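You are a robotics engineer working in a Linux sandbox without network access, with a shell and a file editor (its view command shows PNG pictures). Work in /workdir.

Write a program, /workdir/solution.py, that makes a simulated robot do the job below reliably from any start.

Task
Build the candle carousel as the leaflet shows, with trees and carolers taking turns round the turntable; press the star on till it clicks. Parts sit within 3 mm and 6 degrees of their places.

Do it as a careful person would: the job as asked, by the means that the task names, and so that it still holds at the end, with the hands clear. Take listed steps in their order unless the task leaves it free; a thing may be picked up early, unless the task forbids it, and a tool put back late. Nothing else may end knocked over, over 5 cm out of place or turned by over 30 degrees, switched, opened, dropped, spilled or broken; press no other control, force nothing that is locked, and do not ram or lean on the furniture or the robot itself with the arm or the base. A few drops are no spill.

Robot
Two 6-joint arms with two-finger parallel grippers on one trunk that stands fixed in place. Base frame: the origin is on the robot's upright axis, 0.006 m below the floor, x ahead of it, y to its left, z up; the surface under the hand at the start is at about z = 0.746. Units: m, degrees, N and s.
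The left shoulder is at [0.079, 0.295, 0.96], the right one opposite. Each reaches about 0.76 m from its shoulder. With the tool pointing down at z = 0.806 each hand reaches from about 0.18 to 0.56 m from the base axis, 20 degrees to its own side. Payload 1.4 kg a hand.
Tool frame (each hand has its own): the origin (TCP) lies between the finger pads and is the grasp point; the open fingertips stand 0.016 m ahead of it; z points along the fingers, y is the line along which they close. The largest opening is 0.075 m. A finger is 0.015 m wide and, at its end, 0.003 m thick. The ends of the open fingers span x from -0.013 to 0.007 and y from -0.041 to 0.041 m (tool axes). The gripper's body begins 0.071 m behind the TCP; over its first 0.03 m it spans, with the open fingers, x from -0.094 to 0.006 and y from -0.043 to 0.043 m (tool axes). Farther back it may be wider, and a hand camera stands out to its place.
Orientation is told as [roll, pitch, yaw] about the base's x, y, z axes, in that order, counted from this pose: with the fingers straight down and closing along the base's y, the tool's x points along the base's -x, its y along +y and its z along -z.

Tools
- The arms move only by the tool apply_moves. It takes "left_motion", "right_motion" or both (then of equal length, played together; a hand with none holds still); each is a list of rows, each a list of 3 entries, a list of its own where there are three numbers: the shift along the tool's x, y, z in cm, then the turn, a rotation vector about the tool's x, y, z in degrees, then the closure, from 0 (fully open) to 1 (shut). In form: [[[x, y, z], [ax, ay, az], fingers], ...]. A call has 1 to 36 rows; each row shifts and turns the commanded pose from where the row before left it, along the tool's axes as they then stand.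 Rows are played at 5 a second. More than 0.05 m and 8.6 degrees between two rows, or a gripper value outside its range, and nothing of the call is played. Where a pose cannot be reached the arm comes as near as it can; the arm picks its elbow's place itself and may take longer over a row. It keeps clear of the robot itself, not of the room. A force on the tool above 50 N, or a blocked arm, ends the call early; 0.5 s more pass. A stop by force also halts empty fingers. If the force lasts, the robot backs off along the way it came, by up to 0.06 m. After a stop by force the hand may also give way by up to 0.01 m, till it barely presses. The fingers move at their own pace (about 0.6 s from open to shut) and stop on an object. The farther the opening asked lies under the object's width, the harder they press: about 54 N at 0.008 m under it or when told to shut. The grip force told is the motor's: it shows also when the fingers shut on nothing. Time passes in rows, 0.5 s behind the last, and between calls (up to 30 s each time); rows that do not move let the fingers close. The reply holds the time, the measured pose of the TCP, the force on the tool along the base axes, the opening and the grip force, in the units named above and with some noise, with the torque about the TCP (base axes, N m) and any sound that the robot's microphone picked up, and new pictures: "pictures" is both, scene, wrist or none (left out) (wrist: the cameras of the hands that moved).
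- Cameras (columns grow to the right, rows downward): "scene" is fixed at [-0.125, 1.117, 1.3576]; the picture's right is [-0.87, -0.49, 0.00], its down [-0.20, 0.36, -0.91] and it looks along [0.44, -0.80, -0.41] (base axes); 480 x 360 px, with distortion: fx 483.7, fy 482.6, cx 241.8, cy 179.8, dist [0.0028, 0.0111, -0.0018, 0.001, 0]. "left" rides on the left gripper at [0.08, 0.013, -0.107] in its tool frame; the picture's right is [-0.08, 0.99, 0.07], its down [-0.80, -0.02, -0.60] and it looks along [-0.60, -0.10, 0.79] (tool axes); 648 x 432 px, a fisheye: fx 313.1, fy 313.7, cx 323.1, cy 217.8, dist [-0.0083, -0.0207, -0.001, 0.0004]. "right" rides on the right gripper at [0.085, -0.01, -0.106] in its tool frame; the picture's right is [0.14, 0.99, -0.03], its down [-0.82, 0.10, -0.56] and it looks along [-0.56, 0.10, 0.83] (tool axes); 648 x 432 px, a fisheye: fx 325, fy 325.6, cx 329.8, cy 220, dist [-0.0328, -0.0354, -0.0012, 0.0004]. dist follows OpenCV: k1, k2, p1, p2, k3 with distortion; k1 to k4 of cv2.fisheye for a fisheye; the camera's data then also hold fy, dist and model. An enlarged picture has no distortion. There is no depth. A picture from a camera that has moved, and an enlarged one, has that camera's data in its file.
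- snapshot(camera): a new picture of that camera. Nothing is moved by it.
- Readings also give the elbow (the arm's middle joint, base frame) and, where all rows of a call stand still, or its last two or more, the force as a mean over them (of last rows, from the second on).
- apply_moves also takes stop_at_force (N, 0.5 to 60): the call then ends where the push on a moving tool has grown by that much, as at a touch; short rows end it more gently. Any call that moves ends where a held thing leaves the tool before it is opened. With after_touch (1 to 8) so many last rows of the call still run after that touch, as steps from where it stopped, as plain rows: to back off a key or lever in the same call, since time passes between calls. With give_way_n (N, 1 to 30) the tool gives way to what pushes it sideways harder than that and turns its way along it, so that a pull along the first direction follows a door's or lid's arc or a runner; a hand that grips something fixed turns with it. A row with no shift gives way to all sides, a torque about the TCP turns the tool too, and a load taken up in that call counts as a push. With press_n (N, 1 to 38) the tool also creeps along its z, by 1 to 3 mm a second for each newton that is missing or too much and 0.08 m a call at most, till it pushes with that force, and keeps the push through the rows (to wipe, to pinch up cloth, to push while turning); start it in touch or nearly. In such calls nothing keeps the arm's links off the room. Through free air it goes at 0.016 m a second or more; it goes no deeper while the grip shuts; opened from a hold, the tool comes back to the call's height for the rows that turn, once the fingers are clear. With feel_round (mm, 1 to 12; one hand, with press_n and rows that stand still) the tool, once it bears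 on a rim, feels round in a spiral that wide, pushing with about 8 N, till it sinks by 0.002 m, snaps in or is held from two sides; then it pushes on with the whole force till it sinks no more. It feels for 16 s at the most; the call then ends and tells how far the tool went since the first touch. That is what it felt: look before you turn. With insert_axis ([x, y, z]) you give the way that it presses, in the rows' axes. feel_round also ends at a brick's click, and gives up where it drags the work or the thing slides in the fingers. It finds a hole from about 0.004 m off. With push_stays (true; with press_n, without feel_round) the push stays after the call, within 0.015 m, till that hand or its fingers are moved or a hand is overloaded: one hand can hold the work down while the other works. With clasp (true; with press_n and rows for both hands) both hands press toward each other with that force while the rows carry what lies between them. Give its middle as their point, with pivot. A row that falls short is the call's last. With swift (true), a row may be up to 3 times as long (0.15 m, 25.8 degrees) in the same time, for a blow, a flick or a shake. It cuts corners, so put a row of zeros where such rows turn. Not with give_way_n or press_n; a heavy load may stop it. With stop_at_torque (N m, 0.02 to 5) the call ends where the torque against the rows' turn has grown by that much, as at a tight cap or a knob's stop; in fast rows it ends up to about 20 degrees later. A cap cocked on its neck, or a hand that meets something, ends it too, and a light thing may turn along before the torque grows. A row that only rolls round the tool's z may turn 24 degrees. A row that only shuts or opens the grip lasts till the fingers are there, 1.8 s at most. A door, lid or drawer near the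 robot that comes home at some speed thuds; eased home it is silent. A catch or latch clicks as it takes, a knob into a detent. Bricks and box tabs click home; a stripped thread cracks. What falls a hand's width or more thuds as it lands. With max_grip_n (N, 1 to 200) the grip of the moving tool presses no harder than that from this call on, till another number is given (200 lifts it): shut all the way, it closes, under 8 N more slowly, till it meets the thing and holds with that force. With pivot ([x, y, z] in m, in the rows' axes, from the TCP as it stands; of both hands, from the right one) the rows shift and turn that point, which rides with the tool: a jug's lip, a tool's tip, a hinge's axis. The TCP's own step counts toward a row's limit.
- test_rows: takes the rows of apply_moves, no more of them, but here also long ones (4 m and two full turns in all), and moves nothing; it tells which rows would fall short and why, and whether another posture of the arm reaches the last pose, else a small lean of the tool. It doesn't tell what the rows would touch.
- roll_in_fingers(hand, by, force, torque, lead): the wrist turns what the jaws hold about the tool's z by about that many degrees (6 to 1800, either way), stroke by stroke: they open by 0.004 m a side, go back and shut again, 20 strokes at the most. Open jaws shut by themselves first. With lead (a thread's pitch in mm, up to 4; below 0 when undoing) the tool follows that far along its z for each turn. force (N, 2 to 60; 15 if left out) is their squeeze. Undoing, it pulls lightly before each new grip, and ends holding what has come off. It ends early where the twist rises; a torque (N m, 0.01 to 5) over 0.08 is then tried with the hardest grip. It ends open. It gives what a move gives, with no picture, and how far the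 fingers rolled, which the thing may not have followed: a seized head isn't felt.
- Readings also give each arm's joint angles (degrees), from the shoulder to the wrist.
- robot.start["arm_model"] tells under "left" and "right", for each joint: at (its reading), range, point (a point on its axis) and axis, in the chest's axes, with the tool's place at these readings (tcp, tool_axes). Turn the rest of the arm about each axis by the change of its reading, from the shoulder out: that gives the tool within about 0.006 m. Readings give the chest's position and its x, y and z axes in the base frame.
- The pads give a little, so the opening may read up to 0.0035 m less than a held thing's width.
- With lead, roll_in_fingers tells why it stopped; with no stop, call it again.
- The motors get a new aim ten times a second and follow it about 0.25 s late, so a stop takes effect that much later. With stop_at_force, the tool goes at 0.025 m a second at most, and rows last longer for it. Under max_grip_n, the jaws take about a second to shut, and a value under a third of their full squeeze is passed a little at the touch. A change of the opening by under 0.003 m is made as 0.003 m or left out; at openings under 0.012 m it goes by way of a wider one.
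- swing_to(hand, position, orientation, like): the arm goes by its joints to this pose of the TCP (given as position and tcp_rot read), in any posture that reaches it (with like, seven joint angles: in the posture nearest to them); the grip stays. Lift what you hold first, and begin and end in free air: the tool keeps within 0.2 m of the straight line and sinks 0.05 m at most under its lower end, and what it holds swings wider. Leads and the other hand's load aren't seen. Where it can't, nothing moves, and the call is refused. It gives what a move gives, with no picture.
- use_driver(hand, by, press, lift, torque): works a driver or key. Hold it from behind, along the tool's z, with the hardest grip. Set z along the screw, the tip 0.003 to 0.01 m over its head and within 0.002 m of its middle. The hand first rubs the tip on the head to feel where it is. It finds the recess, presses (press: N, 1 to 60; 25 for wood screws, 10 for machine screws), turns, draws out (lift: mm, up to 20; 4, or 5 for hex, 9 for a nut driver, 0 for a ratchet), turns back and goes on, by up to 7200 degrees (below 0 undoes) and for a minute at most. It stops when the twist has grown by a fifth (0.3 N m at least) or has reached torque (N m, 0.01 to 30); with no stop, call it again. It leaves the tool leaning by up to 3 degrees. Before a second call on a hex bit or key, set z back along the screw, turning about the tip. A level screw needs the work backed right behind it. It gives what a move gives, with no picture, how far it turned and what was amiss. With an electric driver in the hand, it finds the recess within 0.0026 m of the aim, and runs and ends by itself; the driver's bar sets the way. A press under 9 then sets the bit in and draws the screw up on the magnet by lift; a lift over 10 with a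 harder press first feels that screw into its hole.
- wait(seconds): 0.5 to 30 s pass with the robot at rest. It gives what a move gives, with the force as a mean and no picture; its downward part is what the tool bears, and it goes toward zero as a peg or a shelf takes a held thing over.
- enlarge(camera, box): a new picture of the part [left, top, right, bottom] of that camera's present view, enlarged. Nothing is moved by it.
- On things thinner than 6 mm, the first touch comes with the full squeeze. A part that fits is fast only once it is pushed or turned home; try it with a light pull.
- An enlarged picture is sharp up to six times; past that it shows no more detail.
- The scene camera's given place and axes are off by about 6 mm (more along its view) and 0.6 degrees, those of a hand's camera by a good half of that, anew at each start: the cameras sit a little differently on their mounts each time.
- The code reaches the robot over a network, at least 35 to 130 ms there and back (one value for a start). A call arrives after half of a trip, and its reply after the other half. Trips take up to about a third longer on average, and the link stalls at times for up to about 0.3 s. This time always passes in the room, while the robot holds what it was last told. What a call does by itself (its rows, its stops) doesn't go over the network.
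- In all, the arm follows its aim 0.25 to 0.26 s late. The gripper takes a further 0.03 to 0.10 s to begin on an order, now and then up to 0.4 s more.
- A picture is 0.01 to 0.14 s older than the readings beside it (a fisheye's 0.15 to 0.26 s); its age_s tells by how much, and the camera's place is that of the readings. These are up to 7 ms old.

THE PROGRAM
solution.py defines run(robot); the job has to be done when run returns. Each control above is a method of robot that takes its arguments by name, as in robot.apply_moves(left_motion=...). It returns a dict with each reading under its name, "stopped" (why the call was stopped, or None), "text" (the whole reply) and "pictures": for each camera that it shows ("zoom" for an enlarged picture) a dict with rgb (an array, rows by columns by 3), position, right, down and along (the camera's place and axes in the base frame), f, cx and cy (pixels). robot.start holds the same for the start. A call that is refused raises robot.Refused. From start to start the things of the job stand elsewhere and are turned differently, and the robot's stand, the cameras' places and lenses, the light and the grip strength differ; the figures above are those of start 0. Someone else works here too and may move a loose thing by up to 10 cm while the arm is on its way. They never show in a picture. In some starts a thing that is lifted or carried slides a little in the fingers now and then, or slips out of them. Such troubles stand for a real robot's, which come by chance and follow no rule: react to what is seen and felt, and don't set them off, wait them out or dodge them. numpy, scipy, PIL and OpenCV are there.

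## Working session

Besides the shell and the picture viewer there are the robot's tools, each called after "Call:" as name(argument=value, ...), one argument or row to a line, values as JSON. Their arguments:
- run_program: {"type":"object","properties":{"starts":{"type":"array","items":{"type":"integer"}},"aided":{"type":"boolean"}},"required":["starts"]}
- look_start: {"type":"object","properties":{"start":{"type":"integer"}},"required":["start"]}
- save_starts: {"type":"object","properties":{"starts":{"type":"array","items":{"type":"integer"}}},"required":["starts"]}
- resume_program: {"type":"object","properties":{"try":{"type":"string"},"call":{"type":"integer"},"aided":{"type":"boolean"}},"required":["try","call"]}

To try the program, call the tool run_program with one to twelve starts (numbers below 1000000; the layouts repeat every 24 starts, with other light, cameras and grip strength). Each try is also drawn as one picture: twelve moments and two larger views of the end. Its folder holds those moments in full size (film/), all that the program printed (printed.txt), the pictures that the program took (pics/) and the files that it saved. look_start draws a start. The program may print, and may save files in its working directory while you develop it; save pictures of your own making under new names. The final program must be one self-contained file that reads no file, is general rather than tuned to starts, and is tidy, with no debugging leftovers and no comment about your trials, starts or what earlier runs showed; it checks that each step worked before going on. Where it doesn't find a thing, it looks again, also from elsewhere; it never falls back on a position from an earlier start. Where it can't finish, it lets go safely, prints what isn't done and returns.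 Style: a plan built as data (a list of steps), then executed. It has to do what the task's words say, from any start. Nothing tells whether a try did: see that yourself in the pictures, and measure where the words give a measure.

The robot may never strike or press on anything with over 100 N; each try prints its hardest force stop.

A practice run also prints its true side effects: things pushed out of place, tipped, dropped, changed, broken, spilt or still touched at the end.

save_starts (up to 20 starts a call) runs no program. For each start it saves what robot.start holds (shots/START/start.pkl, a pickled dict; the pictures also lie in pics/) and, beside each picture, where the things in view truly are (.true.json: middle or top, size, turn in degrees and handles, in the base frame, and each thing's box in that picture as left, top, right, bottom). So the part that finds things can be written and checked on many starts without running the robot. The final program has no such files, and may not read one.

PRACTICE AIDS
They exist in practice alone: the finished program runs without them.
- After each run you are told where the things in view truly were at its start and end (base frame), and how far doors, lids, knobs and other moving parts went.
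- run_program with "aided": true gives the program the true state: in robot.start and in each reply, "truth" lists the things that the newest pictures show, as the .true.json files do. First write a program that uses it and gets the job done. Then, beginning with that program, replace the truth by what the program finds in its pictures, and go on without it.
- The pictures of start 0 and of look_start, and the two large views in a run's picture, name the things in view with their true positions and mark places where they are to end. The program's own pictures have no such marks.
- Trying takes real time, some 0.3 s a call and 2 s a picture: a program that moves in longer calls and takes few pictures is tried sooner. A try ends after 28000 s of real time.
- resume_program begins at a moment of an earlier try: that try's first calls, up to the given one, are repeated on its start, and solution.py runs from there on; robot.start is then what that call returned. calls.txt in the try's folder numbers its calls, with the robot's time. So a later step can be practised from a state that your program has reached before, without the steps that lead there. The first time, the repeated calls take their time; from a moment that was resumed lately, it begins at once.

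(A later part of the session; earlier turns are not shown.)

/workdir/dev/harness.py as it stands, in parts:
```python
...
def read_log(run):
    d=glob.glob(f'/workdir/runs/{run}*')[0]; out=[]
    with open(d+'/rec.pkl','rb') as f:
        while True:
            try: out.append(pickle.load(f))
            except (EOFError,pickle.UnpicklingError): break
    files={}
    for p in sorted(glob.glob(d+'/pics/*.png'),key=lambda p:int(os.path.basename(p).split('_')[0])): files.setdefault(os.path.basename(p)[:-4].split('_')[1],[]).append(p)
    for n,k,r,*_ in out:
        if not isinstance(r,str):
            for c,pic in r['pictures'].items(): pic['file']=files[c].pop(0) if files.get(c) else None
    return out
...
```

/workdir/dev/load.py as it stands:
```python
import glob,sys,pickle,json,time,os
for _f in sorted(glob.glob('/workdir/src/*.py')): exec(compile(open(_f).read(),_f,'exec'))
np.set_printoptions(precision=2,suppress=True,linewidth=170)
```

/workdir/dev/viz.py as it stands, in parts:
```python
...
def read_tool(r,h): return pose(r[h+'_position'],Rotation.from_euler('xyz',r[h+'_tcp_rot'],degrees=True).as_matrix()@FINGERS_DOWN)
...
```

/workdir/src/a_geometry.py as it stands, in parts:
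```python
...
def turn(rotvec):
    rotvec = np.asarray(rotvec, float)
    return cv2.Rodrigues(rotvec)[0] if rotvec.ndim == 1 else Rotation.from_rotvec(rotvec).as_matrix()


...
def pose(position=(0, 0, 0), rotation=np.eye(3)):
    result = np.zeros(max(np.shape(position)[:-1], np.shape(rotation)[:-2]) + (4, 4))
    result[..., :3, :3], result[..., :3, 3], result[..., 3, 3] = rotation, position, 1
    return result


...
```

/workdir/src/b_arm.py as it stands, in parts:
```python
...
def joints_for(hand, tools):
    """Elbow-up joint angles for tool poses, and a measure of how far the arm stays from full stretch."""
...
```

Call:
run_program(
  starts=[0,1,2,3,4,5,6,7,8,9,10,11],
  aided=true,
)

```text
start 0: the program ran to its end; ended at 79 s after 57 calls; force stops 0; side effects: none; picture: runs/011_start0/film.png
truly, at the start (base frame, m): carousel base middle [0.488, 0.005, 0.762], turned -83.0 degrees; carousel turntable middle [0.326, -0.424, 0.768], turned 42.0 degrees; green fir tree middle [0.41, 0.41, 0.774], turned 41.0 degrees; red caroler middle [0.312, 0.33, 0.778], turned 40.0 degrees; green fir tree middle [0.366, 0.155, 0.781], turned -83.0 degrees; red caroler middle [0.33, 0.282, 0.778], turned 74.0 degrees; carousel pillar middle [0.464, 0.35, 0.819], turned -34.0 degrees; carousel candle middle [0.402, 0.342, 0.788], turned -60.0 degrees; carousel pillar middle [0.45, 0.286, 0.819], turned 11.0 degrees; carousel candle middle [0.388, 0.274, 0.788], turned -7.0 degrees; carousel pillar middle [0.48, 0.231, 0.819], turned -39.0 degrees; carousel candle middle [0.418, 0.223, 0.788], turned -130.0 degrees; carousel pillar middle [0.488, 0.171, 0.819], turned -83.0 degrees; carousel candle middle [0.426, 0.163, 0.788], turned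 -83.0 degrees; carousel cross middle [0.356, -0.237, 0.765], turned 98.0 degrees; carousel spindle middle [0.287, 0.296, 0.833], turned -159.0 degrees
truly, at the end (base frame, m): carousel base middle [0.488, 0.005, 0.762], turned -83.0 degrees; carousel turntable middle [0.326, -0.424, 0.768], turned 42.0 degrees; green fir tree middle [0.41, 0.41, 0.774], turned 41.0 degrees; red caroler middle [0.312, 0.33, 0.778], turned 40.0 degrees; green fir tree middle [0.366, 0.155, 0.781], turned -83.0 degrees; red caroler middle [0.33, 0.282, 0.778], turned 74.0 degrees; carousel pillar middle [0.464, 0.35, 0.819], turned -34.0 degrees; carousel candle middle [0.402, 0.342, 0.788], turned -60.0 degrees; carousel pillar middle [0.45, 0.286, 0.819], turned 11.0 degrees; carousel candle middle [0.388, 0.274, 0.788], turned -7.0 degrees; carousel pillar middle [0.48, 0.231, 0.819], turned -39.0 degrees; carousel candle middle [0.418, 0.223, 0.788], turned -130.0 degrees; carousel pillar middle [0.488, 0.171, 0.819], turned -83.0 degrees; carousel candle middle [0.426, 0.163, 0.788], turned -83.0 degrees; carousel cross middle [0.356, -0.237, 0.765], turned 98.0 degrees; carousel spindle middle [0.287, 0.296, 0.833], turned -159.0 degrees
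42.1 [ -2.29 -10.89  -1.73] 0.998
[[0.7, 0.7, 1.7, 2.8, 0.8], [0.2, 0.8, 1.0, 1.7, 0.6], [0.4, 0.4, 0.7, 1.6, 0.6]]

start 1: the program ran to its end; ended at 74 s after 53 calls; force stops 0; side effects: none; picture: runs/011_start1/film.png
truly, at the start (base frame, m): carousel base middle [0.465, 0.076, 0.757], turned -80.0 degrees; carousel turntable middle [0.373, -0.365, 0.761], turned 52.0 degrees; green fir tree middle [0.414, 0.449, 0.767], turned -63.0 degrees; red caroler middle [0.36, 0.337, 0.77], turned -95.0 degrees; green fir tree middle [0.38, 0.232, 0.773], turned -81.0 degrees; red caroler middle [0.277, 0.386, 0.77], turned 72.0 degrees; carousel pillar middle [0.441, 0.42, 0.807], turned 83.0 degrees; carousel candle middle [0.408, 0.399, 0.779], turned 173.0 degrees; carousel pillar middle [0.471, 0.355, 0.807], turned 60.0 degrees; carousel candle middle [0.416, 0.346, 0.779], turned 28.0 degrees; carousel pillar middle [0.48, 0.302, 0.807], turned 25.0 degrees; carousel candle middle [0.425, 0.293, 0.779], turned -52.0 degrees; carousel pillar middle [0.488, 0.249, 0.807], turned -81.0 degrees; carousel candle middle [0.433, 0.24, 0.779], turned -81.0 degrees; carousel cross middle [0.387, -0.185, 0.758], turned -169.0 degrees; carousel spindle middle [0.306, 0.356, 0.819], turned 34.0 degrees
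truly, at the end (base frame, m): carousel base middle [0.465, 0.076, 0.757], turned -80.0 degrees; carousel turntable middle [0.373, -0.365, 0.761], turned 52.0 degrees; green fir tree middle [0.414, 0.449, 0.767], turned -63.0 degrees; red caroler middle [0.36, 0.337, 0.77], turned -95.0 degrees; green fir tree middle [0.38, 0.232, 0.773], turned -81.0 degrees; red caroler middle [0.277, 0.386, 0.77], turned 72.0 degrees; carousel pillar middle [0.441, 0.42, 0.807], turned 83.0 degrees; carousel candle middle [0.408, 0.399, 0.779], turned 173.0 degrees; carousel pillar middle [0.471, 0.355, 0.807], turned 60.0 degrees; carousel candle middle [0.416, 0.346, 0.779], turned 28.0 degrees; carousel pillar middle [0.48, 0.302, 0.807], turned 25.0 degrees; carousel candle middle [0.425, 0.293, 0.779], turned -52.0 degrees; carousel pillar middle [0.488, 0.249, 0.807], turned -81.0 degrees; carousel candle middle [0.433, 0.24, 0.779], turned -81.0 degrees; carousel cross middle [0.387, -0.185, 0.758], turned -169.0 degrees; carousel spindle middle [0.306, 0.356, 0.819], turned 34.0 degrees
38.4 [-5.63  0.5  -4.77] 1.005
[[1.7, 1.1, 1.8, 0.7, 0.6], [2.3, 0.7, 1.7, 0.7, 0.6], [1.1, 0.5, 1.6, 0.8, 0.6]]

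start 2: the program ran to its end; ended at 67 s after 51 calls; force stops 0; side effects: none; picture: runs/011_start2/film.png
truly, at the start (base frame, m): carousel base middle [0.48, 0.016, 0.762], turned -73.0 degrees; carousel turntable middle [0.403, -0.316, 0.774], turned 157.0 degrees; green fir tree middle [0.364, 0.381, 0.773], turned -19.0 degrees; red caroler middle [0.358, 0.212, 0.776], turned 89.0 degrees; green fir tree middle [0.231, 0.156, 0.773], turned -95.0 degrees; red caroler middle [0.325, 0.297, 0.776], turned 120.0 degrees; carousel pillar middle [0.428, 0.345, 0.812], turned -127.0 degrees; carousel candle middle [0.396, 0.327, 0.785], turned 148.0 degrees; carousel pillar middle [0.443, 0.266, 0.812], turned 19.0 degrees; carousel candle middle [0.406, 0.274, 0.785], turned -164.0 degrees; carousel pillar middle [0.47, 0.232, 0.812], turned 46.0 degrees; carousel candle middle [0.416, 0.221, 0.785], turned 100.0 degrees; carousel pillar middle [0.48, 0.179, 0.812], turned -79.0 degrees; carousel candle middle [0.426, 0.169, 0.785], turned -79.0 degrees; carousel cross middle [0.41, -0.192, 0.764], turned 84.0 degrees; carousel spindle middle [0.285, 0.297, 0.825], turned 173.0 degrees
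truly, at the end (base frame, m): carousel base middle [0.48, 0.016, 0.762], turned -73.0 degrees; carousel turntable middle [0.403, -0.316, 0.774], turned 157.0 degrees; green fir tree middle [0.364, 0.381, 0.773], turned -19.0 degrees; red caroler middle [0.358, 0.212, 0.776], turned 89.0 degrees; green fir tree middle [0.231, 0.156, 0.773], turned -95.0 degrees; red caroler middle [0.325, 0.297, 0.776], turned 120.0 degrees; carousel pillar middle [0.428, 0.345, 0.812], turned -127.0 degrees; carousel candle middle [0.396, 0.327, 0.785], turned 148.0 degrees; carousel pillar middle [0.443, 0.266, 0.812], turned 19.0 degrees; carousel candle middle [0.406, 0.274, 0.785], turned -164.0 degrees; carousel pillar middle [0.47, 0.232, 0.812], turned 46.0 degrees; carousel candle middle [0.416, 0.221, 0.785], turned 100.0 degrees; carousel pillar middle [0.48, 0.179, 0.812], turned -79.0 degrees; carousel candle middle [0.426, 0.169, 0.785], turned -79.0 degrees; carousel cross middle [0.41, -0.192, 0.764], turned 84.0 degrees; carousel spindle middle [0.285, 0.297, 0.825], turned 173.0 degrees
38.3 [ 7.48  4.55 -6.29] 1.005
[[0.3, 1.6, 0.7, 1.5, 0.7], [0.3, 1.3, 0.3, 0.8, 0.4], [0.3, 2.2, 0.3, 2.1, 0.4]]

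start 3: the program ran to its end; ended at 77 s after 53 calls; force stops 0; side effects: none; picture: runs/011_start3/film.png
truly, at the start (base frame, m): carousel base middle [0.416, -0.018, 0.76], turned -86.0 degrees; carousel turntable middle [0.386, -0.453, 0.765], turned 104.0 degrees; green fir tree middle [0.292, 0.344, 0.772], turned 115.0 degrees; red caroler middle [0.275, 0.195, 0.775], turned 100.0 degrees; green fir tree middle [0.201, 0.197, 0.772], turned -152.0 degrees; red caroler middle [0.292, 0.248, 0.775], turned 130.0 degrees; carousel pillar middle [0.402, 0.292, 0.812], turned 18.0 degrees; carousel candle middle [0.369, 0.299, 0.784], turned -173.0 degrees; carousel pillar middle [0.409, 0.243, 0.812], turned 54.0 degrees; carousel candle middle [0.372, 0.243, 0.784], turned -98.0 degrees; carousel pillar middle [0.432, 0.19, 0.812], turned -5.0 degrees; carousel candle middle [0.374, 0.187, 0.784], turned -177.0 degrees; carousel pillar middle [0.435, 0.135, 0.812], turned -87.0 degrees; carousel candle middle [0.377, 0.131, 0.784], turned -87.0 degrees; carousel cross middle [0.224, -0.246, 0.762], turned -169.0 degrees; carousel spindle middle [0.259, 0.284, 0.826], turned 160.0 degrees
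truly, at the end (base frame, m): carousel base middle [0.416, -0.018, 0.76], turned -86.0 degrees; carousel turntable middle [0.386, -0.453, 0.765], turned 104.0 degrees; green fir tree middle [0.292, 0.344, 0.772], turned 115.0 degrees; red caroler middle [0.275, 0.195, 0.775], turned 100.0 degrees; green fir tree middle [0.201, 0.197, 0.772], turned -152.0 degrees; red caroler middle [0.292, 0.248, 0.775], turned 130.0 degrees; carousel pillar middle [0.402, 0.292, 0.812], turned 18.0 degrees; carousel candle middle [0.369, 0.299, 0.784], turned -173.0 degrees; carousel pillar middle [0.409, 0.243, 0.812], turned 54.0 degrees; carousel candle middle [0.372, 0.243, 0.784], turned -98.0 degrees; carousel pillar middle [0.432, 0.19, 0.812], turned -5.0 degrees; carousel candle middle [0.374, 0.187, 0.784], turned -177.0 degrees; carousel pillar middle [0.435, 0.135, 0.812], turned -87.0 degrees; carousel candle middle [0.377, 0.131, 0.784], turned -87.0 degrees; carousel spindle middle [0.259, 0.284, 0.826], turned 160.0 degrees; carousel fan middle [0.446, -0.278, 0.778], turned -84.0 degrees
44.7 [ 4.08  6.42 -4.94] 1.001
[[1.0, 1.4, 3.7, 1.1, 0.3], [1.6, 0.6, 2.6, 1.7, 0.3], [0.8, 0.2, 1.5, 0.4, 0.3]]

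start 4: the program ran to its end; ended at 70 s after 53 calls; force stops 0; side effects: none; picture: runs/011_start4/film.png
truly, at the start (base frame, m): carousel base middle [0.577, -0.105, 0.746], turned -100.0 degrees; carousel turntable middle [0.315, -0.491, 0.751], turned 148.0 degrees; green fir tree middle [0.519, 0.27, 0.757], turned 45.0 degrees; red caroler middle [0.424, 0.181, 0.76], turned 35.0 degrees; green fir tree middle [0.352, 0.079, 0.741], turned 74.0 degrees; red caroler middle [0.44, 0.289, 0.755], turned 53.0 degrees; carousel pillar middle [0.613, 0.213, 0.797], turned 14.0 degrees; carousel candle middle [0.536, 0.204, 0.769], turned -127.0 degrees; carousel pillar middle [0.584, 0.175, 0.797], turned 53.0 degrees; carousel candle middle [0.552, 0.165, 0.769], turned 41.0 degrees; carousel pillar middle [0.602, 0.105, 0.797], turned -34.0 degrees; carousel candle middle [0.546, 0.111, 0.769], turned 78.0 degrees; carousel pillar middle [0.597, 0.052, 0.797], turned -96.0 degrees; carousel candle middle [0.541, 0.057, 0.769], turned -96.0 degrees; carousel cross middle [0.448, -0.3, 0.748], turned -109.0 degrees; carousel spindle middle [0.447, 0.203, 0.81], turned 123.0 degrees
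truly, at the end (base frame, m): carousel base middle [0.577, -0.105, 0.746], turned -100.0 degrees; carousel turntable middle [0.315, -0.491, 0.751], turned 148.0 degrees; green fir tree middle [0.519, 0.27, 0.757], turned 45.0 degrees; red caroler middle [0.424, 0.181, 0.76], turned 35.0 degrees; green fir tree middle [0.352, 0.079, 0.741], turned 74.0 degrees; red caroler middle [0.44, 0.289, 0.755], turned 53.0 degrees; carousel pillar middle [0.613, 0.213, 0.797], turned 14.0 degrees; carousel candle middle [0.536, 0.204, 0.769], turned -127.0 degrees; carousel pillar middle [0.584, 0.175, 0.797], turned 53.0 degrees; carousel candle middle [0.552, 0.165, 0.769], turned 41.0 degrees; carousel pillar middle [0.602, 0.105, 0.797], turned -34.0 degrees; carousel candle middle [0.546, 0.111, 0.769], turned 78.0 degrees; carousel pillar middle [0.597, 0.052, 0.797], turned -96.0 degrees; carousel candle middle [0.541, 0.057, 0.769], turned -96.0 degrees; carousel cross middle [0.448, -0.3, 0.748], turned -109.0 degrees; carousel spindle middle [0.447, 0.203, 0.81], turned 123.0 degrees
37.7 [-3.32  5.53 -5.95] 1.008
[[2.4, 0.9, 0.2, 2.4, 2.0], [1.1, 0.9, 0.2, 2.4, 2.5], [1.0, 1.2, 0.2, 0.6, 1.6]]

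start 5: the program ran to its end; ended at 68 s after 53 calls; force stops 0; side effects: none; picture: runs/011_start5/film.png
truly, at the start (base frame, m): carousel base middle [0.467, 0.023, 0.753], turned -93.0 degrees; carousel turntable middle [0.371, -0.345, 0.764], turned 128.0 degrees; green fir tree middle [0.309, 0.378, 0.764], turned -124.0 degrees; red caroler middle [0.292, 0.271, 0.767], turned 111.0 degrees; green fir tree middle [0.243, 0.214, 0.764], turned -149.0 degrees; red caroler middle [0.358, 0.227, 0.767], turned 133.0 degrees; carousel pillar middle [0.466, 0.347, 0.803], turned -101.0 degrees; carousel candle middle [0.41, 0.344, 0.776], turned 127.0 degrees; carousel pillar middle [0.449, 0.295, 0.803], turned 147.0 degrees; carousel candle middle [0.387, 0.304, 0.776], turned -100.0 degrees; carousel pillar middle [0.472, 0.238, 0.803], turned -125.0 degrees; carousel candle middle [0.416, 0.235, 0.776], turned -106.0 degrees; carousel pillar middle [0.475, 0.184, 0.803], turned -87.0 degrees; carousel candle middle [0.419, 0.181, 0.776], turned -87.0 degrees; carousel cross middle [0.366, -0.238, 0.755], turned 95.0 degrees; carousel spindle middle [0.303, 0.311, 0.816], turned 115.0 degrees
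truly, at the end (base frame, m): carousel base middle [0.467, 0.023, 0.753], turned -93.0 degrees; carousel turntable middle [0.371, -0.345, 0.764], turned 128.0 degrees; green fir tree middle [0.309, 0.378, 0.764], turned -124.0 degrees; red caroler middle [0.292, 0.271, 0.767], turned 111.0 degrees; green fir tree middle [0.243, 0.214, 0.764], turned -149.0 degrees; red caroler middle [0.358, 0.227, 0.767], turned 133.0 degrees; carousel pillar middle [0.466, 0.347, 0.803], turned -101.0 degrees; carousel candle middle [0.41, 0.344, 0.776], turned 127.0 degrees; carousel pillar middle [0.449, 0.295, 0.803], turned 147.0 degrees; carousel candle middle [0.387, 0.304, 0.776], turned -100.0 degrees; carousel pillar middle [0.472, 0.238, 0.803], turned -125.0 degrees; carousel candle middle [0.416, 0.235, 0.776], turned -106.0 degrees; carousel pillar middle [0.475, 0.184, 0.803], turned -87.0 degrees; carousel candle middle [0.419, 0.181, 0.776], turned -87.0 degrees; carousel cross middle [0.366, -0.238, 0.755], turned 95.0 degrees; carousel spindle middle [0.303, 0.311, 0.816], turned 115.0 degrees
36.2 [ 0.61 -6.93 -5.32] 1.005
[[1.5, 1.0, 0.6, 0.9, 1.3], [0.6, 0.7, 0.6, 1.3, 0.8], [1.1, 1.0, 0.6, 1.1, 0.2]]

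start 6: the program ran to its end; ended at 66 s after 53 calls; force stops 0; side effects: none; picture: runs/011_start6/film.png
truly, at the start (base frame, m): carousel base middle [0.482, 0.082, 0.754], turned -88.0 degrees; carousel turntable middle [0.344, -0.311, 0.765], turned 114.0 degrees; green fir tree middle [0.368, 0.434, 0.766], turned -89.0 degrees; red caroler middle [0.349, 0.325, 0.769], turned -170.0 degrees; green fir tree middle [0.274, 0.344, 0.766], turned -174.0 degrees; red caroler middle [0.369, 0.356, 0.769], turned -144.0 degrees; carousel pillar middle [0.512, 0.404, 0.807], turned 165.0 degrees; carousel candle middle [0.453, 0.4, 0.778], turned -6.0 degrees; carousel pillar middle [0.515, 0.347, 0.807], turned 166.0 degrees; carousel candle middle [0.456, 0.344, 0.778], turned 167.0 degrees; carousel pillar middle [0.518, 0.291, 0.807], turned -64.0 degrees; carousel candle middle [0.46, 0.287, 0.778], turned -31.0 degrees; carousel pillar middle [0.522, 0.234, 0.807], turned -87.0 degrees; carousel candle middle [0.463, 0.231, 0.778], turned -87.0 degrees; carousel cross middle [0.353, -0.163, 0.756], turned 102.0 degrees; carousel spindle middle [0.325, 0.382, 0.821], turned 12.0 degrees
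truly, at the end (base frame, m): carousel base middle [0.482, 0.082, 0.754], turned -88.0 degrees; carousel turntable middle [0.344, -0.311, 0.765], turned 114.0 degrees; green fir tree middle [0.368, 0.434, 0.766], turned -89.0 degrees; red caroler middle [0.349, 0.325, 0.769], turned -170.0 degrees; green fir tree middle [0.274, 0.344, 0.766], turned -174.0 degrees; red caroler middle [0.369, 0.356, 0.769], turned -144.0 degrees; carousel pillar middle [0.512, 0.404, 0.807], turned 165.0 degrees; carousel candle middle [0.453, 0.4, 0.778], turned -6.0 degrees; carousel pillar middle [0.515, 0.347, 0.807], turned 166.0 degrees; carousel candle middle [0.456, 0.344, 0.778], turned 167.0 degrees; carousel pillar middle [0.518, 0.291, 0.807], turned -64.0 degrees; carousel candle middle [0.46, 0.287, 0.778], turned -31.0 degrees; carousel pillar middle [0.522, 0.234, 0.807], turned -87.0 degrees; carousel candle middle [0.463, 0.231, 0.778], turned -87.0 degrees; carousel cross middle [0.353, -0.163, 0.756], turned 102.0 degrees; carousel spindle middle [0.325, 0.382, 0.821], turned 12.0 degrees
37.3 [17.68 -0.66 -4.53] 1.001
[[2.2, 1.5, 1.9, 0.7, 1.3], [0.3, 1.7, 1.6, 0.9, 0.1], [0.3, 0.8, 0.3, 1.2, 0.1]]

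start 7: the program crashed; ended at 0 s after 1 calls; force stops 0; side effects: none; picture: runs/011_start7/film.png
truly, at the start (base frame, m): carousel base middle [0.5, 0.029, 0.76], turned -82.0 degrees; carousel turntable middle [0.36, -0.366, 0.765], turned -40.0 degrees; green fir tree middle [0.362, 0.348, 0.777], turned 138.0 degrees; red caroler middle [0.324, 0.206, 0.774], turned 40.0 degrees; green fir tree middle [0.249, 0.253, 0.771], turned 62.0 degrees; red caroler middle [0.384, 0.277, 0.774], turned 10.0 degrees; carousel pillar middle [0.496, 0.354, 0.811], turned 154.0 degrees; carousel candle middle [0.44, 0.352, 0.783], turned -4.0 degrees; carousel pillar middle [0.498, 0.299, 0.811], turned -47.0 degrees; carousel candle middle [0.42, 0.302, 0.783], turned 146.0 degrees; carousel pillar middle [0.477, 0.235, 0.811], turned -41.0 degrees; carousel candle middle [0.444, 0.243, 0.783], turned -49.0 degrees; carousel pillar middle [0.502, 0.19, 0.811], turned -88.0 degrees; carousel candle middle [0.446, 0.188, 0.783], turned -88.0 degrees; carousel cross middle [0.364, -0.144, 0.762], turned 97.0 degrees; carousel spindle middle [0.325, 0.3, 0.824], turned 20.0 degrees
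truly, at the end (base frame, m): carousel base middle [0.5, 0.029, 0.76], turned -82.0 degrees; carousel turntable middle [0.36, -0.366, 0.765], turned -40.0 degrees; green fir tree middle [0.362, 0.348, 0.777], turned 138.0 degrees; red caroler middle [0.324, 0.206, 0.774], turned 40.0 degrees; green fir tree middle [0.249, 0.253, 0.771], turned 62.0 degrees; red caroler middle [0.384, 0.277, 0.774], turned 10.0 degrees; carousel pillar middle [0.496, 0.354, 0.811], turned 154.0 degrees; carousel candle middle [0.44, 0.352, 0.783], turned -4.0 degrees; carousel pillar middle [0.498, 0.299, 0.811], turned -47.0 degrees; carousel candle middle [0.42, 0.302, 0.783], turned 146.0 degrees; carousel pillar middle [0.477, 0.235, 0.811], turned -41.0 degrees; carousel candle middle [0.444, 0.243, 0.783], turned -49.0 degrees; carousel pillar middle [0.502, 0.19, 0.811], turned -88.0 degrees; carousel candle middle [0.446, 0.188, 0.783], turned -88.0 degrees; carousel cross middle [0.364, -0.144, 0.762], turned 97.0 degrees; carousel spindle middle [0.325, 0.3, 0.824], turned 20.0 degrees
Traceback (most recent call last):
  File "solution.py", line 7, in run
    B.get_bearings(); T=robot.truth[0]; print(robot.t,(B.base.position-(T['centre'][:2]+T['foot_top_z'][:1]))*1000,round(B.scale/(T['size'][0]/.2065),3))
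    ~~~~~~~~~~~~~~^^
  File "/workdir/src/i_bench.py", line 99, in get_bearings
    arm.wake()
    ~~~~~~~~^^
  File "/workdir/src/f_arms.py", line 59, in wake
    self.read(self.robot.swing_to(hand=self.hand, position=position.tolist(), orientation=[0, 0, 0]))
              ~~~~~~~~~~~~~~~~~~~^^^^^^^^^^^^^^^^^^^^^^^^^^^^^^^^^^^^^^^^^^^^^^^^^^^^^^^^^^^^^^^^^^^
  File "/workdir/dev/harness.py", line 12, in f
    try: r=getattr(s._r,name)(**k)
           ~~~~~~~~~~~~~~~~~~^^^^^
Refused: it found no way there; nothing moved

start 8: the program ran to its end; ended at 72 s after 51 calls; force stops 0; side effects: none; picture: runs/011_start8/film.png
truly, at the start (base frame, m): carousel base middle [0.404, -0.007, 0.761], turned -83.0 degrees; carousel turntable middle [0.262, -0.401, 0.766], turned -73.0 degrees; green fir tree middle [0.242, 0.202, 0.778], turned -178.0 degrees; red caroler middle [0.31, 0.212, 0.776], turned -3.0 degrees; green fir tree middle [0.234, 0.381, 0.773], turned 35.0 degrees; red caroler middle [0.355, 0.36, 0.77], turned 173.0 degrees; carousel pillar middle [0.421, 0.322, 0.814], turned -148.0 degrees; carousel candle middle [0.363, 0.319, 0.785], turned -18.0 degrees; carousel pillar middle [0.425, 0.266, 0.814], turned -89.0 degrees; carousel candle middle [0.343, 0.265, 0.785], turned 158.0 degrees; carousel pillar middle [0.405, 0.212, 0.814], turned 158.0 degrees; carousel candle middle [0.369, 0.208, 0.785], turned -142.0 degrees; carousel pillar middle [0.43, 0.154, 0.814], turned -89.0 degrees; carousel candle middle [0.371, 0.152, 0.785], turned -88.0 degrees; carousel cross middle [0.314, -0.231, 0.763], turned 89.0 degrees; carousel spindle middle [0.253, 0.284, 0.827], turned -158.0 degrees
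truly, at the end (base frame, m): carousel base middle [0.404, -0.007, 0.761], turned -83.0 degrees; carousel turntable middle [0.262, -0.401, 0.766], turned -73.0 degrees; green fir tree middle [0.242, 0.202, 0.778], turned -178.0 degrees; red caroler middle [0.31, 0.212, 0.776], turned -3.0 degrees; green fir tree middle [0.234, 0.381, 0.773], turned 35.0 degrees; red caroler middle [0.355, 0.36, 0.77], turned 173.0 degrees; carousel pillar middle [0.421, 0.322, 0.814], turned -148.0 degrees; carousel candle middle [0.363, 0.319, 0.785], turned -18.0 degrees; carousel pillar middle [0.425, 0.266, 0.814], turned -89.0 degrees; carousel candle middle [0.343, 0.265, 0.785], turned 158.0 degrees; carousel pillar middle [0.405, 0.212, 0.814], turned 158.0 degrees; carousel candle middle [0.369, 0.208, 0.785], turned -142.0 degrees; carousel pillar middle [0.43, 0.154, 0.814], turned -89.0 degrees; carousel candle middle [0.371, 0.152, 0.785], turned -88.0 degrees; carousel cross middle [0.314, -0.231, 0.763], turned 89.0 degrees; carousel spindle middle [0.253, 0.284, 0.827], turned -158.0 degrees
43.0 [ 4.82 -5.25 -3.98] 1.004
[[0.1, 0.4, 1.1, 0.5, 1.4], [0.1, 0.4, 0.9, 0.7, 1.8], [0.1, 0.4, 0.4, 0.3, 1.1]]

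start 9: the program ran to its end; ended at 65 s after 52 calls; force stops 0; side effects: none; picture: runs/011_start9/film.png
truly, at the start (base frame, m): carousel base middle [0.569, 0.021, 0.753], turned -85.0 degrees; carousel turntable middle [0.395, -0.383, 0.763], turned -50.0 degrees; green fir tree middle [0.466, 0.24, 0.77], turned -167.0 degrees; red caroler middle [0.374, 0.198, 0.767], turned -148.0 degrees; green fir tree middle [0.31, 0.205, 0.764], turned -54.0 degrees; red caroler middle [0.531, 0.383, 0.762], turned 81.0 degrees; carousel pillar middle [0.544, 0.344, 0.805], turned -162.0 degrees; carousel candle middle [0.507, 0.332, 0.777], turned 108.0 degrees; carousel pillar middle [0.55, 0.288, 0.805], turned -52.0 degrees; carousel candle middle [0.492, 0.282, 0.777], turned 36.0 degrees; carousel pillar middle [0.556, 0.232, 0.805], turned -10.0 degrees; carousel candle middle [0.498, 0.226, 0.777], turned -136.0 degrees; carousel pillar middle [0.562, 0.177, 0.805], turned -84.0 degrees; carousel candle middle [0.504, 0.17, 0.777], turned -84.0 degrees; carousel cross middle [0.431, -0.221, 0.755], turned 91.0 degrees; carousel spindle middle [0.396, 0.304, 0.819], turned 169.0 degrees
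truly, at the end (base frame, m): carousel base middle [0.569, 0.021, 0.753], turned -85.0 degrees; carousel turntable middle [0.395, -0.383, 0.763], turned -50.0 degrees; green fir tree middle [0.466, 0.24, 0.77], turned -167.0 degrees; red caroler middle [0.374, 0.198, 0.767], turned -148.0 degrees; green fir tree middle [0.31, 0.205, 0.764], turned -54.0 degrees; red caroler middle [0.531, 0.383, 0.762], turned 81.0 degrees; carousel pillar middle [0.544, 0.344, 0.805], turned -162.0 degrees; carousel candle middle [0.507, 0.332, 0.777], turned 108.0 degrees; carousel pillar middle [0.55, 0.288, 0.805], turned -52.0 degrees; carousel candle middle [0.492, 0.282, 0.777], turned 36.0 degrees; carousel pillar middle [0.556, 0.232, 0.805], turned -10.0 degrees; carousel candle middle [0.498, 0.226, 0.777], turned -136.0 degrees; carousel pillar middle [0.562, 0.177, 0.805], turned -84.0 degrees; carousel candle middle [0.504, 0.17, 0.777], turned -84.0 degrees; carousel cross middle [0.431, -0.221, 0.755], turned 91.0 degrees; carousel spindle middle [0.396, 0.304, 0.819], turned 169.0 degrees
35.0 [  7.13 -15.28  -6.34] 1.006
[[0.5, 2.4, 2.3, 0.2, 0.5], [1.1, 0.4, 2.2, 0.6, 0.5], [2.4, 0.4, 1.7, 0.6, 0.5]]

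start 10: the program ran to its end; ended at 59 s after 50 calls; force stops 0; side effects: none; picture: runs/011_start10/film.png
truly, at the start (base frame, m): carousel base middle [0.587, 0.092, 0.756], turned -75.0 degrees; carousel turntable middle [0.446, -0.251, 0.765], turned 7.0 degrees; green fir tree middle [0.402, 0.373, 0.773], turned -153.0 degrees; red caroler middle [0.376, 0.278, 0.771], turned 27.0 degrees; green fir tree middle [0.318, 0.223, 0.767], turned 17.0 degrees; red caroler middle [0.474, 0.442, 0.765], turned -20.0 degrees; carousel pillar middle [0.531, 0.403, 0.808], turned 1.0 degrees; carousel candle middle [0.475, 0.392, 0.78], turned 49.0 degrees; carousel pillar middle [0.542, 0.348, 0.808], turned -85.0 degrees; carousel candle middle [0.485, 0.338, 0.78], turned 124.0 degrees; carousel pillar middle [0.529, 0.3, 0.808], turned -126.0 degrees; carousel candle middle [0.496, 0.283, 0.78], turned -154.0 degrees; carousel pillar middle [0.563, 0.239, 0.808], turned -79.0 degrees; carousel candle middle [0.506, 0.229, 0.78], turned -79.0 degrees; carousel cross middle [0.511, -0.127, 0.758], turned -88.0 degrees; carousel spindle middle [0.35, 0.345, 0.821], turned 22.0 degrees
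truly, at the end (base frame, m): carousel base middle [0.587, 0.092, 0.756], turned -75.0 degrees; carousel turntable middle [0.446, -0.251, 0.765], turned 7.0 degrees; green fir tree middle [0.402, 0.373, 0.773], turned -153.0 degrees; red caroler middle [0.376, 0.278, 0.771], turned 27.0 degrees; green fir tree middle [0.318, 0.223, 0.767], turned 17.0 degrees; red caroler middle [0.474, 0.442, 0.765], turned -20.0 degrees; carousel pillar middle [0.531, 0.403, 0.808], turned 1.0 degrees; carousel candle middle [0.475, 0.392, 0.78], turned 49.0 degrees; carousel pillar middle [0.542, 0.348, 0.808], turned -85.0 degrees; carousel candle middle [0.485, 0.338, 0.78], turned 124.0 degrees; carousel pillar middle [0.529, 0.3, 0.808], turned -126.0 degrees; carousel candle middle [0.496, 0.283, 0.78], turned -154.0 degrees; carousel pillar middle [0.563, 0.239, 0.808], turned -79.0 degrees; carousel candle middle [0.506, 0.229, 0.78], turned -79.0 degrees; carousel cross middle [0.511, -0.127, 0.758], turned -88.0 degrees; carousel spindle middle [0.35, 0.345, 0.821], turned 22.0 degrees
32.3 [-1.14  6.95 -5.55] 1.0
[[1.4, 0.4, 1.8, 1.2, 0.5], [2.0, 0.4, 2.2, 0.5, 0.5], [2.4, 0.4, 0.6, 0.5, 0.5]]

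start 11: the program ran to its end; ended at 66 s after 52 calls; force stops 0; side effects: none; picture: runs/011_start11/film.png
truly, at the start (base frame, m): carousel base middle [0.469, -0.099, 0.757], turned -101.0 degrees; carousel turntable middle [0.253, -0.447, 0.768], turned 64.0 degrees; green fir tree middle [0.528, 0.28, 0.769], turned -135.0 degrees; red caroler middle [0.393, 0.202, 0.772], turned 44.0 degrees; green fir tree middle [0.329, 0.212, 0.769], turned 108.0 degrees; red caroler middle [0.367, 0.306, 0.766], turned 66.0 degrees; carousel pillar middle [0.544, 0.23, 0.81], turned -143.0 degrees; carousel candle middle [0.486, 0.238, 0.781], turned 108.0 degrees; carousel pillar middle [0.535, 0.174, 0.81], turned -103.0 degrees; carousel candle middle [0.477, 0.182, 0.781], turned 87.0 degrees; carousel pillar middle [0.506, 0.118, 0.81], turned 73.0 degrees; carousel candle middle [0.469, 0.126, 0.781], turned -113.0 degrees; carousel pillar middle [0.519, 0.062, 0.81], turned -99.0 degrees; carousel candle middle [0.461, 0.07, 0.781], turned -99.0 degrees; carousel cross middle [0.271, -0.26, 0.759], turned 1.0 degrees; carousel spindle middle [0.37, 0.227, 0.824], turned 63.0 degrees
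truly, at the end (base frame, m): carousel base middle [0.469, -0.099, 0.757], turned -101.0 degrees; carousel turntable middle [0.253, -0.447, 0.768], turned 64.0 degrees; green fir tree middle [0.528, 0.28, 0.769], turned -135.0 degrees; red caroler middle [0.393, 0.202, 0.772], turned 44.0 degrees; green fir tree middle [0.329, 0.212, 0.769], turned 108.0 degrees; red caroler middle [0.367, 0.306, 0.766], turned 66.0 degrees; carousel pillar middle [0.544, 0.23, 0.81], turned -143.0 degrees; carousel candle middle [0.486, 0.238, 0.781], turned 108.0 degrees; carousel pillar middle [0.535, 0.174, 0.81], turned -103.0 degrees; carousel candle middle [0.477, 0.182, 0.781], turned 87.0 degrees; carousel pillar middle [0.506, 0.118, 0.81], turned 73.0 degrees; carousel candle middle [0.469, 0.126, 0.781], turned -113.0 degrees; carousel pillar middle [0.519, 0.062, 0.81], turned -99.0 degrees; carousel candle middle [0.461, 0.07, 0.781], turned -99.0 degrees; carousel cross middle [0.271, -0.26, 0.759], turned 1.0 degrees; carousel spindle middle [0.37, 0.227, 0.824], turned 63.0 degrees
36.1 [ 4.22  4.85 -6.56] 1.005
[[1.6, 0.7, 0.3, 0.7, 0.6], [0.8, 1.2, 0.3, 1.0, 0.1], [1.8, 0.5, 0.3, 1.0, 0.1]]
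```

```bash
cd /workdir/dev && cat > jl.py <<'E'
from viz import *
def joint_log(run,h):
    L=read_log(run); aim=None; out=[]
    for n,k,r,*_ in L:
        if isinstance(r,str): continue
        if n=='swing_to' and k['hand']==h: aim=pose(k['position'],Rotation.from_euler('xyz',k['orientation'],degrees=True).as_matrix()@FINGERS_DOWN)
        if n=='apply_moves' and h+'_motion' in k and aim is not None:
            A=[]
            for sh,rv,g in k[h+'_motion']: aim=aim@pose(np.array(sh)/100,turn(np.array(rv)*DEG)); A.append(joints_for(h,aim)[0])
            out.append((np.array(A),joints_for(h,read_tool(r,h))[0],r))
    return out
E
python - <<'E'
from jl import *
r=read_log('011_start7')[0][2]; print({k:r[k] for k in ('left_position','right_position','left_tcp_rot')})
for s in (0,2,10):
    J=joint_log(f'011_start{s}/','right')[-16:]; print(s)
    for (A0,m0,r0),(A,m,r) in zip(J,J[1:]): print(len(A),'daim',(A[-1]-A0[-1])/DEG,'dmot',(m-m0)/DEG,'aim-mot',(A[-1]-m)/DEG,round(r['time']-r0['time'],1))
E
```

```text
{'left_position': [0.3249, 0.2238, 1.0292], 'right_position': [0.2665, -0.0617, 0.9653], 'left_tcp_rot': [-0.4, 0.0, 0.1]}Traceback (most recent call last):
  File "<stdin>", line 4, in <module>
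  File "/workdir/dev/jl.py", line 3, in joint_log
    L=read_log(run); aim=None; out=[]
  File "/workdir/dev/harness.py", line 20, in read_log
    with open(d+'/rec.pkl','rb') as f:
         ~~~~^^^^^^^^^^^^^^^^^^^
FileNotFoundError: [Errno 2] No such file or directory: '/workdir/runs/011_start0/film/rec.pkl'
```

```bash
cd /workdir/dev && sed -i "s#d=glob.glob(f'/workdir/runs/{run}\*')\[0\]#d=sorted(glob.glob(f'/workdir/runs/{run}*'))[0]#" harness.py && python - <<'E'
from jl import *
for s in range(24):
    r=pickle.load(open(f'/workdir/shots/{s}/start.pkl','rb')); print(s,r['left_position'],r['right_position'],[(joints_for(h,read_tool(r,h))[0]/DEG).round(0).tolist() for h in HANDS]) if abs(r['left_position'][2]-r['right_position'][2])>.01 else 0
for s in (0,2,10):
    J=joint_log(f'011_start{s}','right')[-14:]; print(s)
    for (A0,m0,r0),(A,m,r) in zip(J,J[1:]): print(len(A),'daim',(A[-1]-A0[-1])/DEG,'dmot',(m-m0)/DEG,'aim-mot',(A[-1]-m)/DEG,round(r['time']-r0['time'],1))
E
```

```text
1 [0.2128, 0.5122, 0.9877] [0.272, -0.008, 0.9604] [[47.0, 3.0, 10.0, -13.0, 1.0, -47.0], [49.0, 26.0, -13.0, -13.0, 0.0, -48.0]]
4 [0.2771, 0.4439, 0.9809] [0.2878, -0.1702, 1.011] [[29.0, 6.0, 9.0, -14.0, 0.0, -29.0], [25.0, 7.0, 0.0, -7.0, 0.0, -25.0]]
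5 [0.3341, 0.2097, 0.9804] [0.3163, -0.105, 0.9568] [[-16.0, 13.0, -0.0, -13.0, -0.0, 16.0], [33.0, 19.0, -2.0, -17.0, 0.0, -33.0]]
6 [0.2037, 0.5123, 0.9952] [0.2685, -0.0348, 0.9581] [[48.0, 2.0, 9.0, -11.0, 0.0, -48.0], [46.0, 22.0, -7.0, -14.0, -0.0, -46.0]]
7 [0.3249, 0.2238, 1.0292] [0.2665, -0.0617, 0.9653] [[-14.0, 11.0, -9.0, -2.0, -0.0, 14.0], [43.0, 15.0, 0.0, -16.0, 0.0, -43.0]]
10 [0.2175, 0.512, 1.013] [0.2688, -0.0505, 0.9602] [[46.0, 4.0, 3.0, -8.0, 1.0, -46.0], [45.0, 18.0, -2.0, -16.0, -0.0, -45.0]]
13 [0.2407, 0.4904, 0.9589] [0.267, -0.0594, 0.9951] [[40.0, 5.0, 15.0, -20.0, 1.0, -40.0], [44.0, 17.0, -8.0, -9.0, -0.0, -44.0]]
14 [0.2639, 0.4645, 0.9909] [0.2538, -0.0976, 1.0189] [[33.0, 5.0, 7.0, -13.0, 1.0, -33.0], [40.0, 9.0, -5.0, -5.0, 0.0, -40.0]]
15 [0.2629, 0.4632, 0.9611] [0.3118, -0.1219, 0.9994] [[33.0, 5.0, 14.0, -19.0, 1.0, -33.0], [31.0, 16.0, -8.0, -9.0, 0.0, -31.0]]
16 [0.2291, 0.4899, 1.0001] [0.2647, -0.0686, 0.9682] [[41.0, 3.0, 7.0, -10.0, 1.0, -41.0], [43.0, 15.0, 1.0, -15.0, -0.0, -43.0]]
18 [0.2614, 0.4671, 0.9674] [0.3003, -0.1474, 1.0006] [[34.0, 5.0, 12.0, -18.0, 1.0, -34.0], [28.0, 11.0, -2.0, -9.0, 0.0, -28.0]]
19 [0.2152, 0.5037, 1.0149] [0.2675, -0.0325, 0.9611] [[45.0, 3.0, 4.0, -7.0, 0.0, -45.0], [47.0, 22.0, -8.0, -13.0, 0.0, -46.0]]
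20 [0.2786, 0.28, 1.025] [0.271, 0.0344, 0.9619] [[-5.0, -1.0, 5.0, -4.0, 0.0, 5.0], [53.0, 34.0, -26.0, -8.0, -0.0, -52.0]]
21 [0.2939, 0.4127, 0.9618] [0.2842, -0.1748, 1.024] [[22.0, 6.0, 13.0, -19.0, 1.0, -21.0], [25.0, 6.0, -2.0, -4.0, 0.0, -25.0]]
23 [0.3139, 0.2453, 1.028] [0.3935, -0.2999, 0.8885] [[-10.0, 6.0, -3.0, -4.0, -0.0, 10.0], [-0.0, 27.0, 3.0, -28.0, 0.0, 0.0]]
0
1 daim [-0.01 -0.65  0.01  0.11 -0.54 -0.67] dmot [ 0.02 -0.06 -0.39  0.52 -0.11 -0.47] aim-mot [ 0.34 -0.32  0.04 -0.04 -0.33 -0.26] 0.8
1 daim [-0.    0.04  0.81 -0.71 -0.02  0.71] dmot [ 0.17  0.07 -0.01 -0.06 -0.17  0.3 ] aim-mot [ 0.17 -0.34  0.86 -0.7  -0.18  0.14] 0.8
1 daim [-0.62 -0.15  0.51 -0.36  0.13  0.14] dmot [-0.36 -0.14  0.98 -0.72  0.13  0.34] aim-mot [-0.09 -0.36  0.39 -0.34 -0.18 -0.06] 0.9
1 daim [-0.   -0.08 -0.78  0.57  0.11 -0.75] dmot [-0.02 -0.07 -0.03  0.06 -0.05 -0.81] aim-mot [-0.08 -0.37 -0.37  0.17 -0.02  0.  ] 0.8
1 daim [ 0.   -0.01 -0.24  0.12  0.05  0.95] dmot [-0.01 -0.11 -0.2   0.03 -0.09  0.64] aim-mot [-0.07 -0.27 -0.41  0.26  0.11  0.32] 0.8
1 daim [ 0.71  1.43 -0.61 -0.57 -0.01 -0.77] dmot [ 0.34  0.81 -0.69 -0.41  0.23 -0.23] aim-mot [ 0.3   0.35 -0.33  0.1  -0.13 -0.22] 0.8
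1 daim [ 0.    0.12 -0.03  0.73 -0.51 -0.01] dmot [-0.08  0.21 -0.08  0.55 -0.37  0.01] aim-mot [ 0.38  0.26 -0.27  0.29 -0.27 -0.23] 0.9
1 daim [ 0.01 -0.24 -0.03 -0.54  0.53 -0.01] dmot [ 0.26  0.11 -0.15 -0.15  0.15 -0.16] aim-mot [ 0.13 -0.09 -0.15 -0.1   0.11 -0.09] 0.8
1 daim [-0.61 -1.68  1.95  0.46  0.02  0.09] dmot [-0.35 -1.33  1.58  0.46  0.05  0.07] aim-mot [-0.13 -0.44  0.22 -0.1   0.07 -0.07] 0.8
1 daim [-0.   -0.17  0.06 -0.96  0.02  0.07] dmot [ 0.01 -0.17  0.08 -0.91 -0.03  0.14] aim-mot [-0.14 -0.45  0.2  -0.15  0.12 -0.13] 0.8
1 daim [-0.   -0.07  0.1   0.63  0.02 -0.01] dmot [ 0.27 -0.29  0.63  0.05 -0.05 -0.23] aim-mot [-0.42 -0.23 -0.32  0.43  0.18  0.1 ] 0.8
1 daim [ 0.46 -0.01  0.35 -0.81 -0.21 -0.36] dmot [-0.03 -0.01  0.02 -0.21 -0.01 -0.07] aim-mot [ 0.08 -0.23  0.02 -0.17 -0.02 -0.19] 0.9
1 daim [ 0.01 -0.01  0.36 -0.23 -0.12 -0.01] dmot [-0.02 -0.02  0.39 -0.37  0.01  0.02] aim-mot [ 0.1  -0.22 -0.01 -0.03 -0.15 -0.22] 0.8
2
7 daim [ 22.34 -47.48  59.16 -19.82  -6.48   9.03] dmot [ 22.16 -46.82  58.9  -19.71  -6.23   8.63] aim-mot [ 0.2  -0.35  0.25 -0.09 -0.33  0.09] 2.1
9 daim [ -4.    29.33 -28.74  -6.92  16.69  51.26] dmot [ -3.64  28.62 -27.96  -7.15  16.18  51.11] aim-mot [-0.15  0.37 -0.52  0.13  0.18  0.24] 12.9
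1 daim [-0.33  0.28 -0.65  0.67  0.25  0.37] dmot [-0.25  0.58 -0.95  0.58  0.12  0.15] aim-mot [-0.23  0.06 -0.22  0.22  0.31  0.46] 0.8
1 daim [-0.19 -0.8   0.8  -0.62  0.1   0.32] dmot [-0.43 -0.04 -0.09 -0.12  0.47  0.68] aim-mot [ 0.01 -0.7   0.67 -0.29 -0.07  0.1 ] 0.8
1 daim [ 0.75 -0.2   0.37 -0.11 -0.68 -0.89] dmot [ 0.53 -0.39  0.75 -0.23 -0.59 -0.5 ] aim-mot [ 0.23 -0.51  0.3  -0.18 -0.15 -0.29] 0.7
1 daim [-0.    0.66 -0.75 -0.01  0.57 -0.03] dmot [ 0.19  0.16 -0.6   0.06  0.19 -0.19] aim-mot [ 0.04 -0.01  0.15 -0.25  0.23 -0.13] 0.8
1 daim [ 0.01  0.75 -0.27 -0.27 -0.25 -0.06] dmot [-0.01  0.57 -0.09 -0.28 -0.02  0.02] aim-mot [ 0.06  0.17 -0.03 -0.23  0.   -0.21] 0.8
1 daim [ 0.01  0.2  -0.21  0.14 -0.09 -0.  ] dmot [-0.07  0.13 -0.19 -0.03  0.1  -0.03] aim-mot [ 0.13  0.24 -0.05 -0.07 -0.18 -0.18] 0.8
1 daim [-0.11 -1.69  1.78  0.41 -0.03  0.16] dmot [ 0.05 -0.73  1.2   0.41 -0.15 -0.1 ] aim-mot [-0.03 -0.72  0.53 -0.07 -0.06  0.08] 0.8
1 daim [-0.1  -0.49  0.2  -0.78 -0.01  0.5 ] dmot [-0.08 -0.45  0.44 -0.49  0.08  0.62] aim-mot [-0.04 -0.76  0.29 -0.36 -0.15 -0.05] 0.7
1 daim [-0.08 -0.12 -0.63 -0.02  0.01 -0.88] dmot [ 0.07 -0.45 -0.2  -0.26 -0.11 -0.95] aim-mot [-0.19 -0.43 -0.13 -0.12 -0.03  0.03] 0.8
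1 daim [ 0.51  0.69  1.44 -0.31 -0.07  0.74] dmot [ 0.25  0.1   0.87 -0.37 -0.05  0.64] aim-mot [ 0.07  0.16  0.44 -0.06 -0.04  0.13] 0.8
1 daim [ 0.   -0.18  0.18 -0.06 -0.   -0.8 ] dmot [ 0.13  0.09  0.01  0.09 -0.13 -0.58] aim-mot [-0.06 -0.11  0.61 -0.22  0.08 -0.09] 0.8
10
10 daim [ 23.15  31.26 -47.43  20.96 -26.05 -79.86] dmot [ 22.83  31.53 -47.47  20.58 -25.59 -79.52] aim-mot [ 0.22  0.23 -0.17  0.31 -0.38 -0.26] 2.7
6 daim [  6.97 -32.87  49.44 -21.7    6.11  22.78] dmot [  7.04 -32.38  49.18 -21.09   5.64  21.83] aim-mot [ 0.15 -0.26  0.1  -0.3   0.09  0.69] 1.9
7 daim [ -0.21  10.11 -13.41   0.94  11.58  32.77] dmot [  0.02   9.29 -12.48   0.3   11.24  32.98] aim-mot [-0.08  0.56 -0.84  0.35  0.43  0.48] 11.5
1 daim [ 0.02  0.43 -0.89  0.42  0.48  0.59] dmot [-0.19  0.78 -1.39  0.67  0.81  0.83] aim-mot [ 0.13  0.21 -0.34  0.1   0.09  0.23] 0.8
1 daim [-0.   -0.75  0.72  0.02 -0.69 -0.75] dmot [ 0.04 -0.25  0.42  0.19 -0.53 -0.5 ] aim-mot [ 0.08 -0.29 -0.04 -0.07 -0.07 -0.03] 0.8
1 daim [ 0.01  0.14 -0.69 -0.6   0.5   0.64] dmot [ 0.09 -0.04 -0.33 -0.51  0.3   0.25] aim-mot [ 0.   -0.11 -0.4  -0.17  0.14  0.36] 0.8
1 daim [-0.38  0.01  0.9   0.56 -0.1   0.12] dmot [-0.15 -0.16  0.45  0.21  0.    0.16] aim-mot [-0.23  0.05  0.05  0.18  0.04  0.32] 0.8
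1 daim [ 0.55  1.32 -1.1  -0.75 -0.41 -0.78] dmot [ 0.3   0.9  -0.87 -0.37 -0.48 -0.57] aim-mot [ 0.02  0.47 -0.18 -0.2   0.12  0.12] 0.8
1 daim [0.01 0.08 0.67 0.53 0.64 0.69] dmot [-0.07  0.38 -0.03  0.62  0.74  0.66] aim-mot [ 0.1   0.17  0.53 -0.3   0.01  0.15] 0.7
1 daim [-0.01 -0.8   0.09 -0.79 -0.75 -0.86] dmot [ 0.04 -0.31  0.35 -0.79 -0.56 -0.91] aim-mot [ 0.05 -0.33  0.26 -0.3  -0.18  0.2 ] 0.8
1 daim [-0.12 -1.23  1.2   0.7   0.3   0.97] dmot [-0.01 -1.38  1.4   0.36  0.01  0.68] aim-mot [-0.06 -0.18  0.05  0.04  0.12  0.5 ] 0.8
1 daim [-0.12  0.01  0.   -0.64  0.16 -0.28] dmot [-0.06 -0.08  0.13 -0.45  0.02 -0.06] aim-mot [-0.13 -0.1  -0.07 -0.15  0.25  0.28] 0.8
1 daim [ 0.55 -0.14  0.73 -0.37 -0.12 -0.49] dmot [ 0.28 -0.16  0.75 -0.48  0.03 -0.17] aim-mot [ 0.14 -0.07 -0.09 -0.04  0.11 -0.05] 0.8
```

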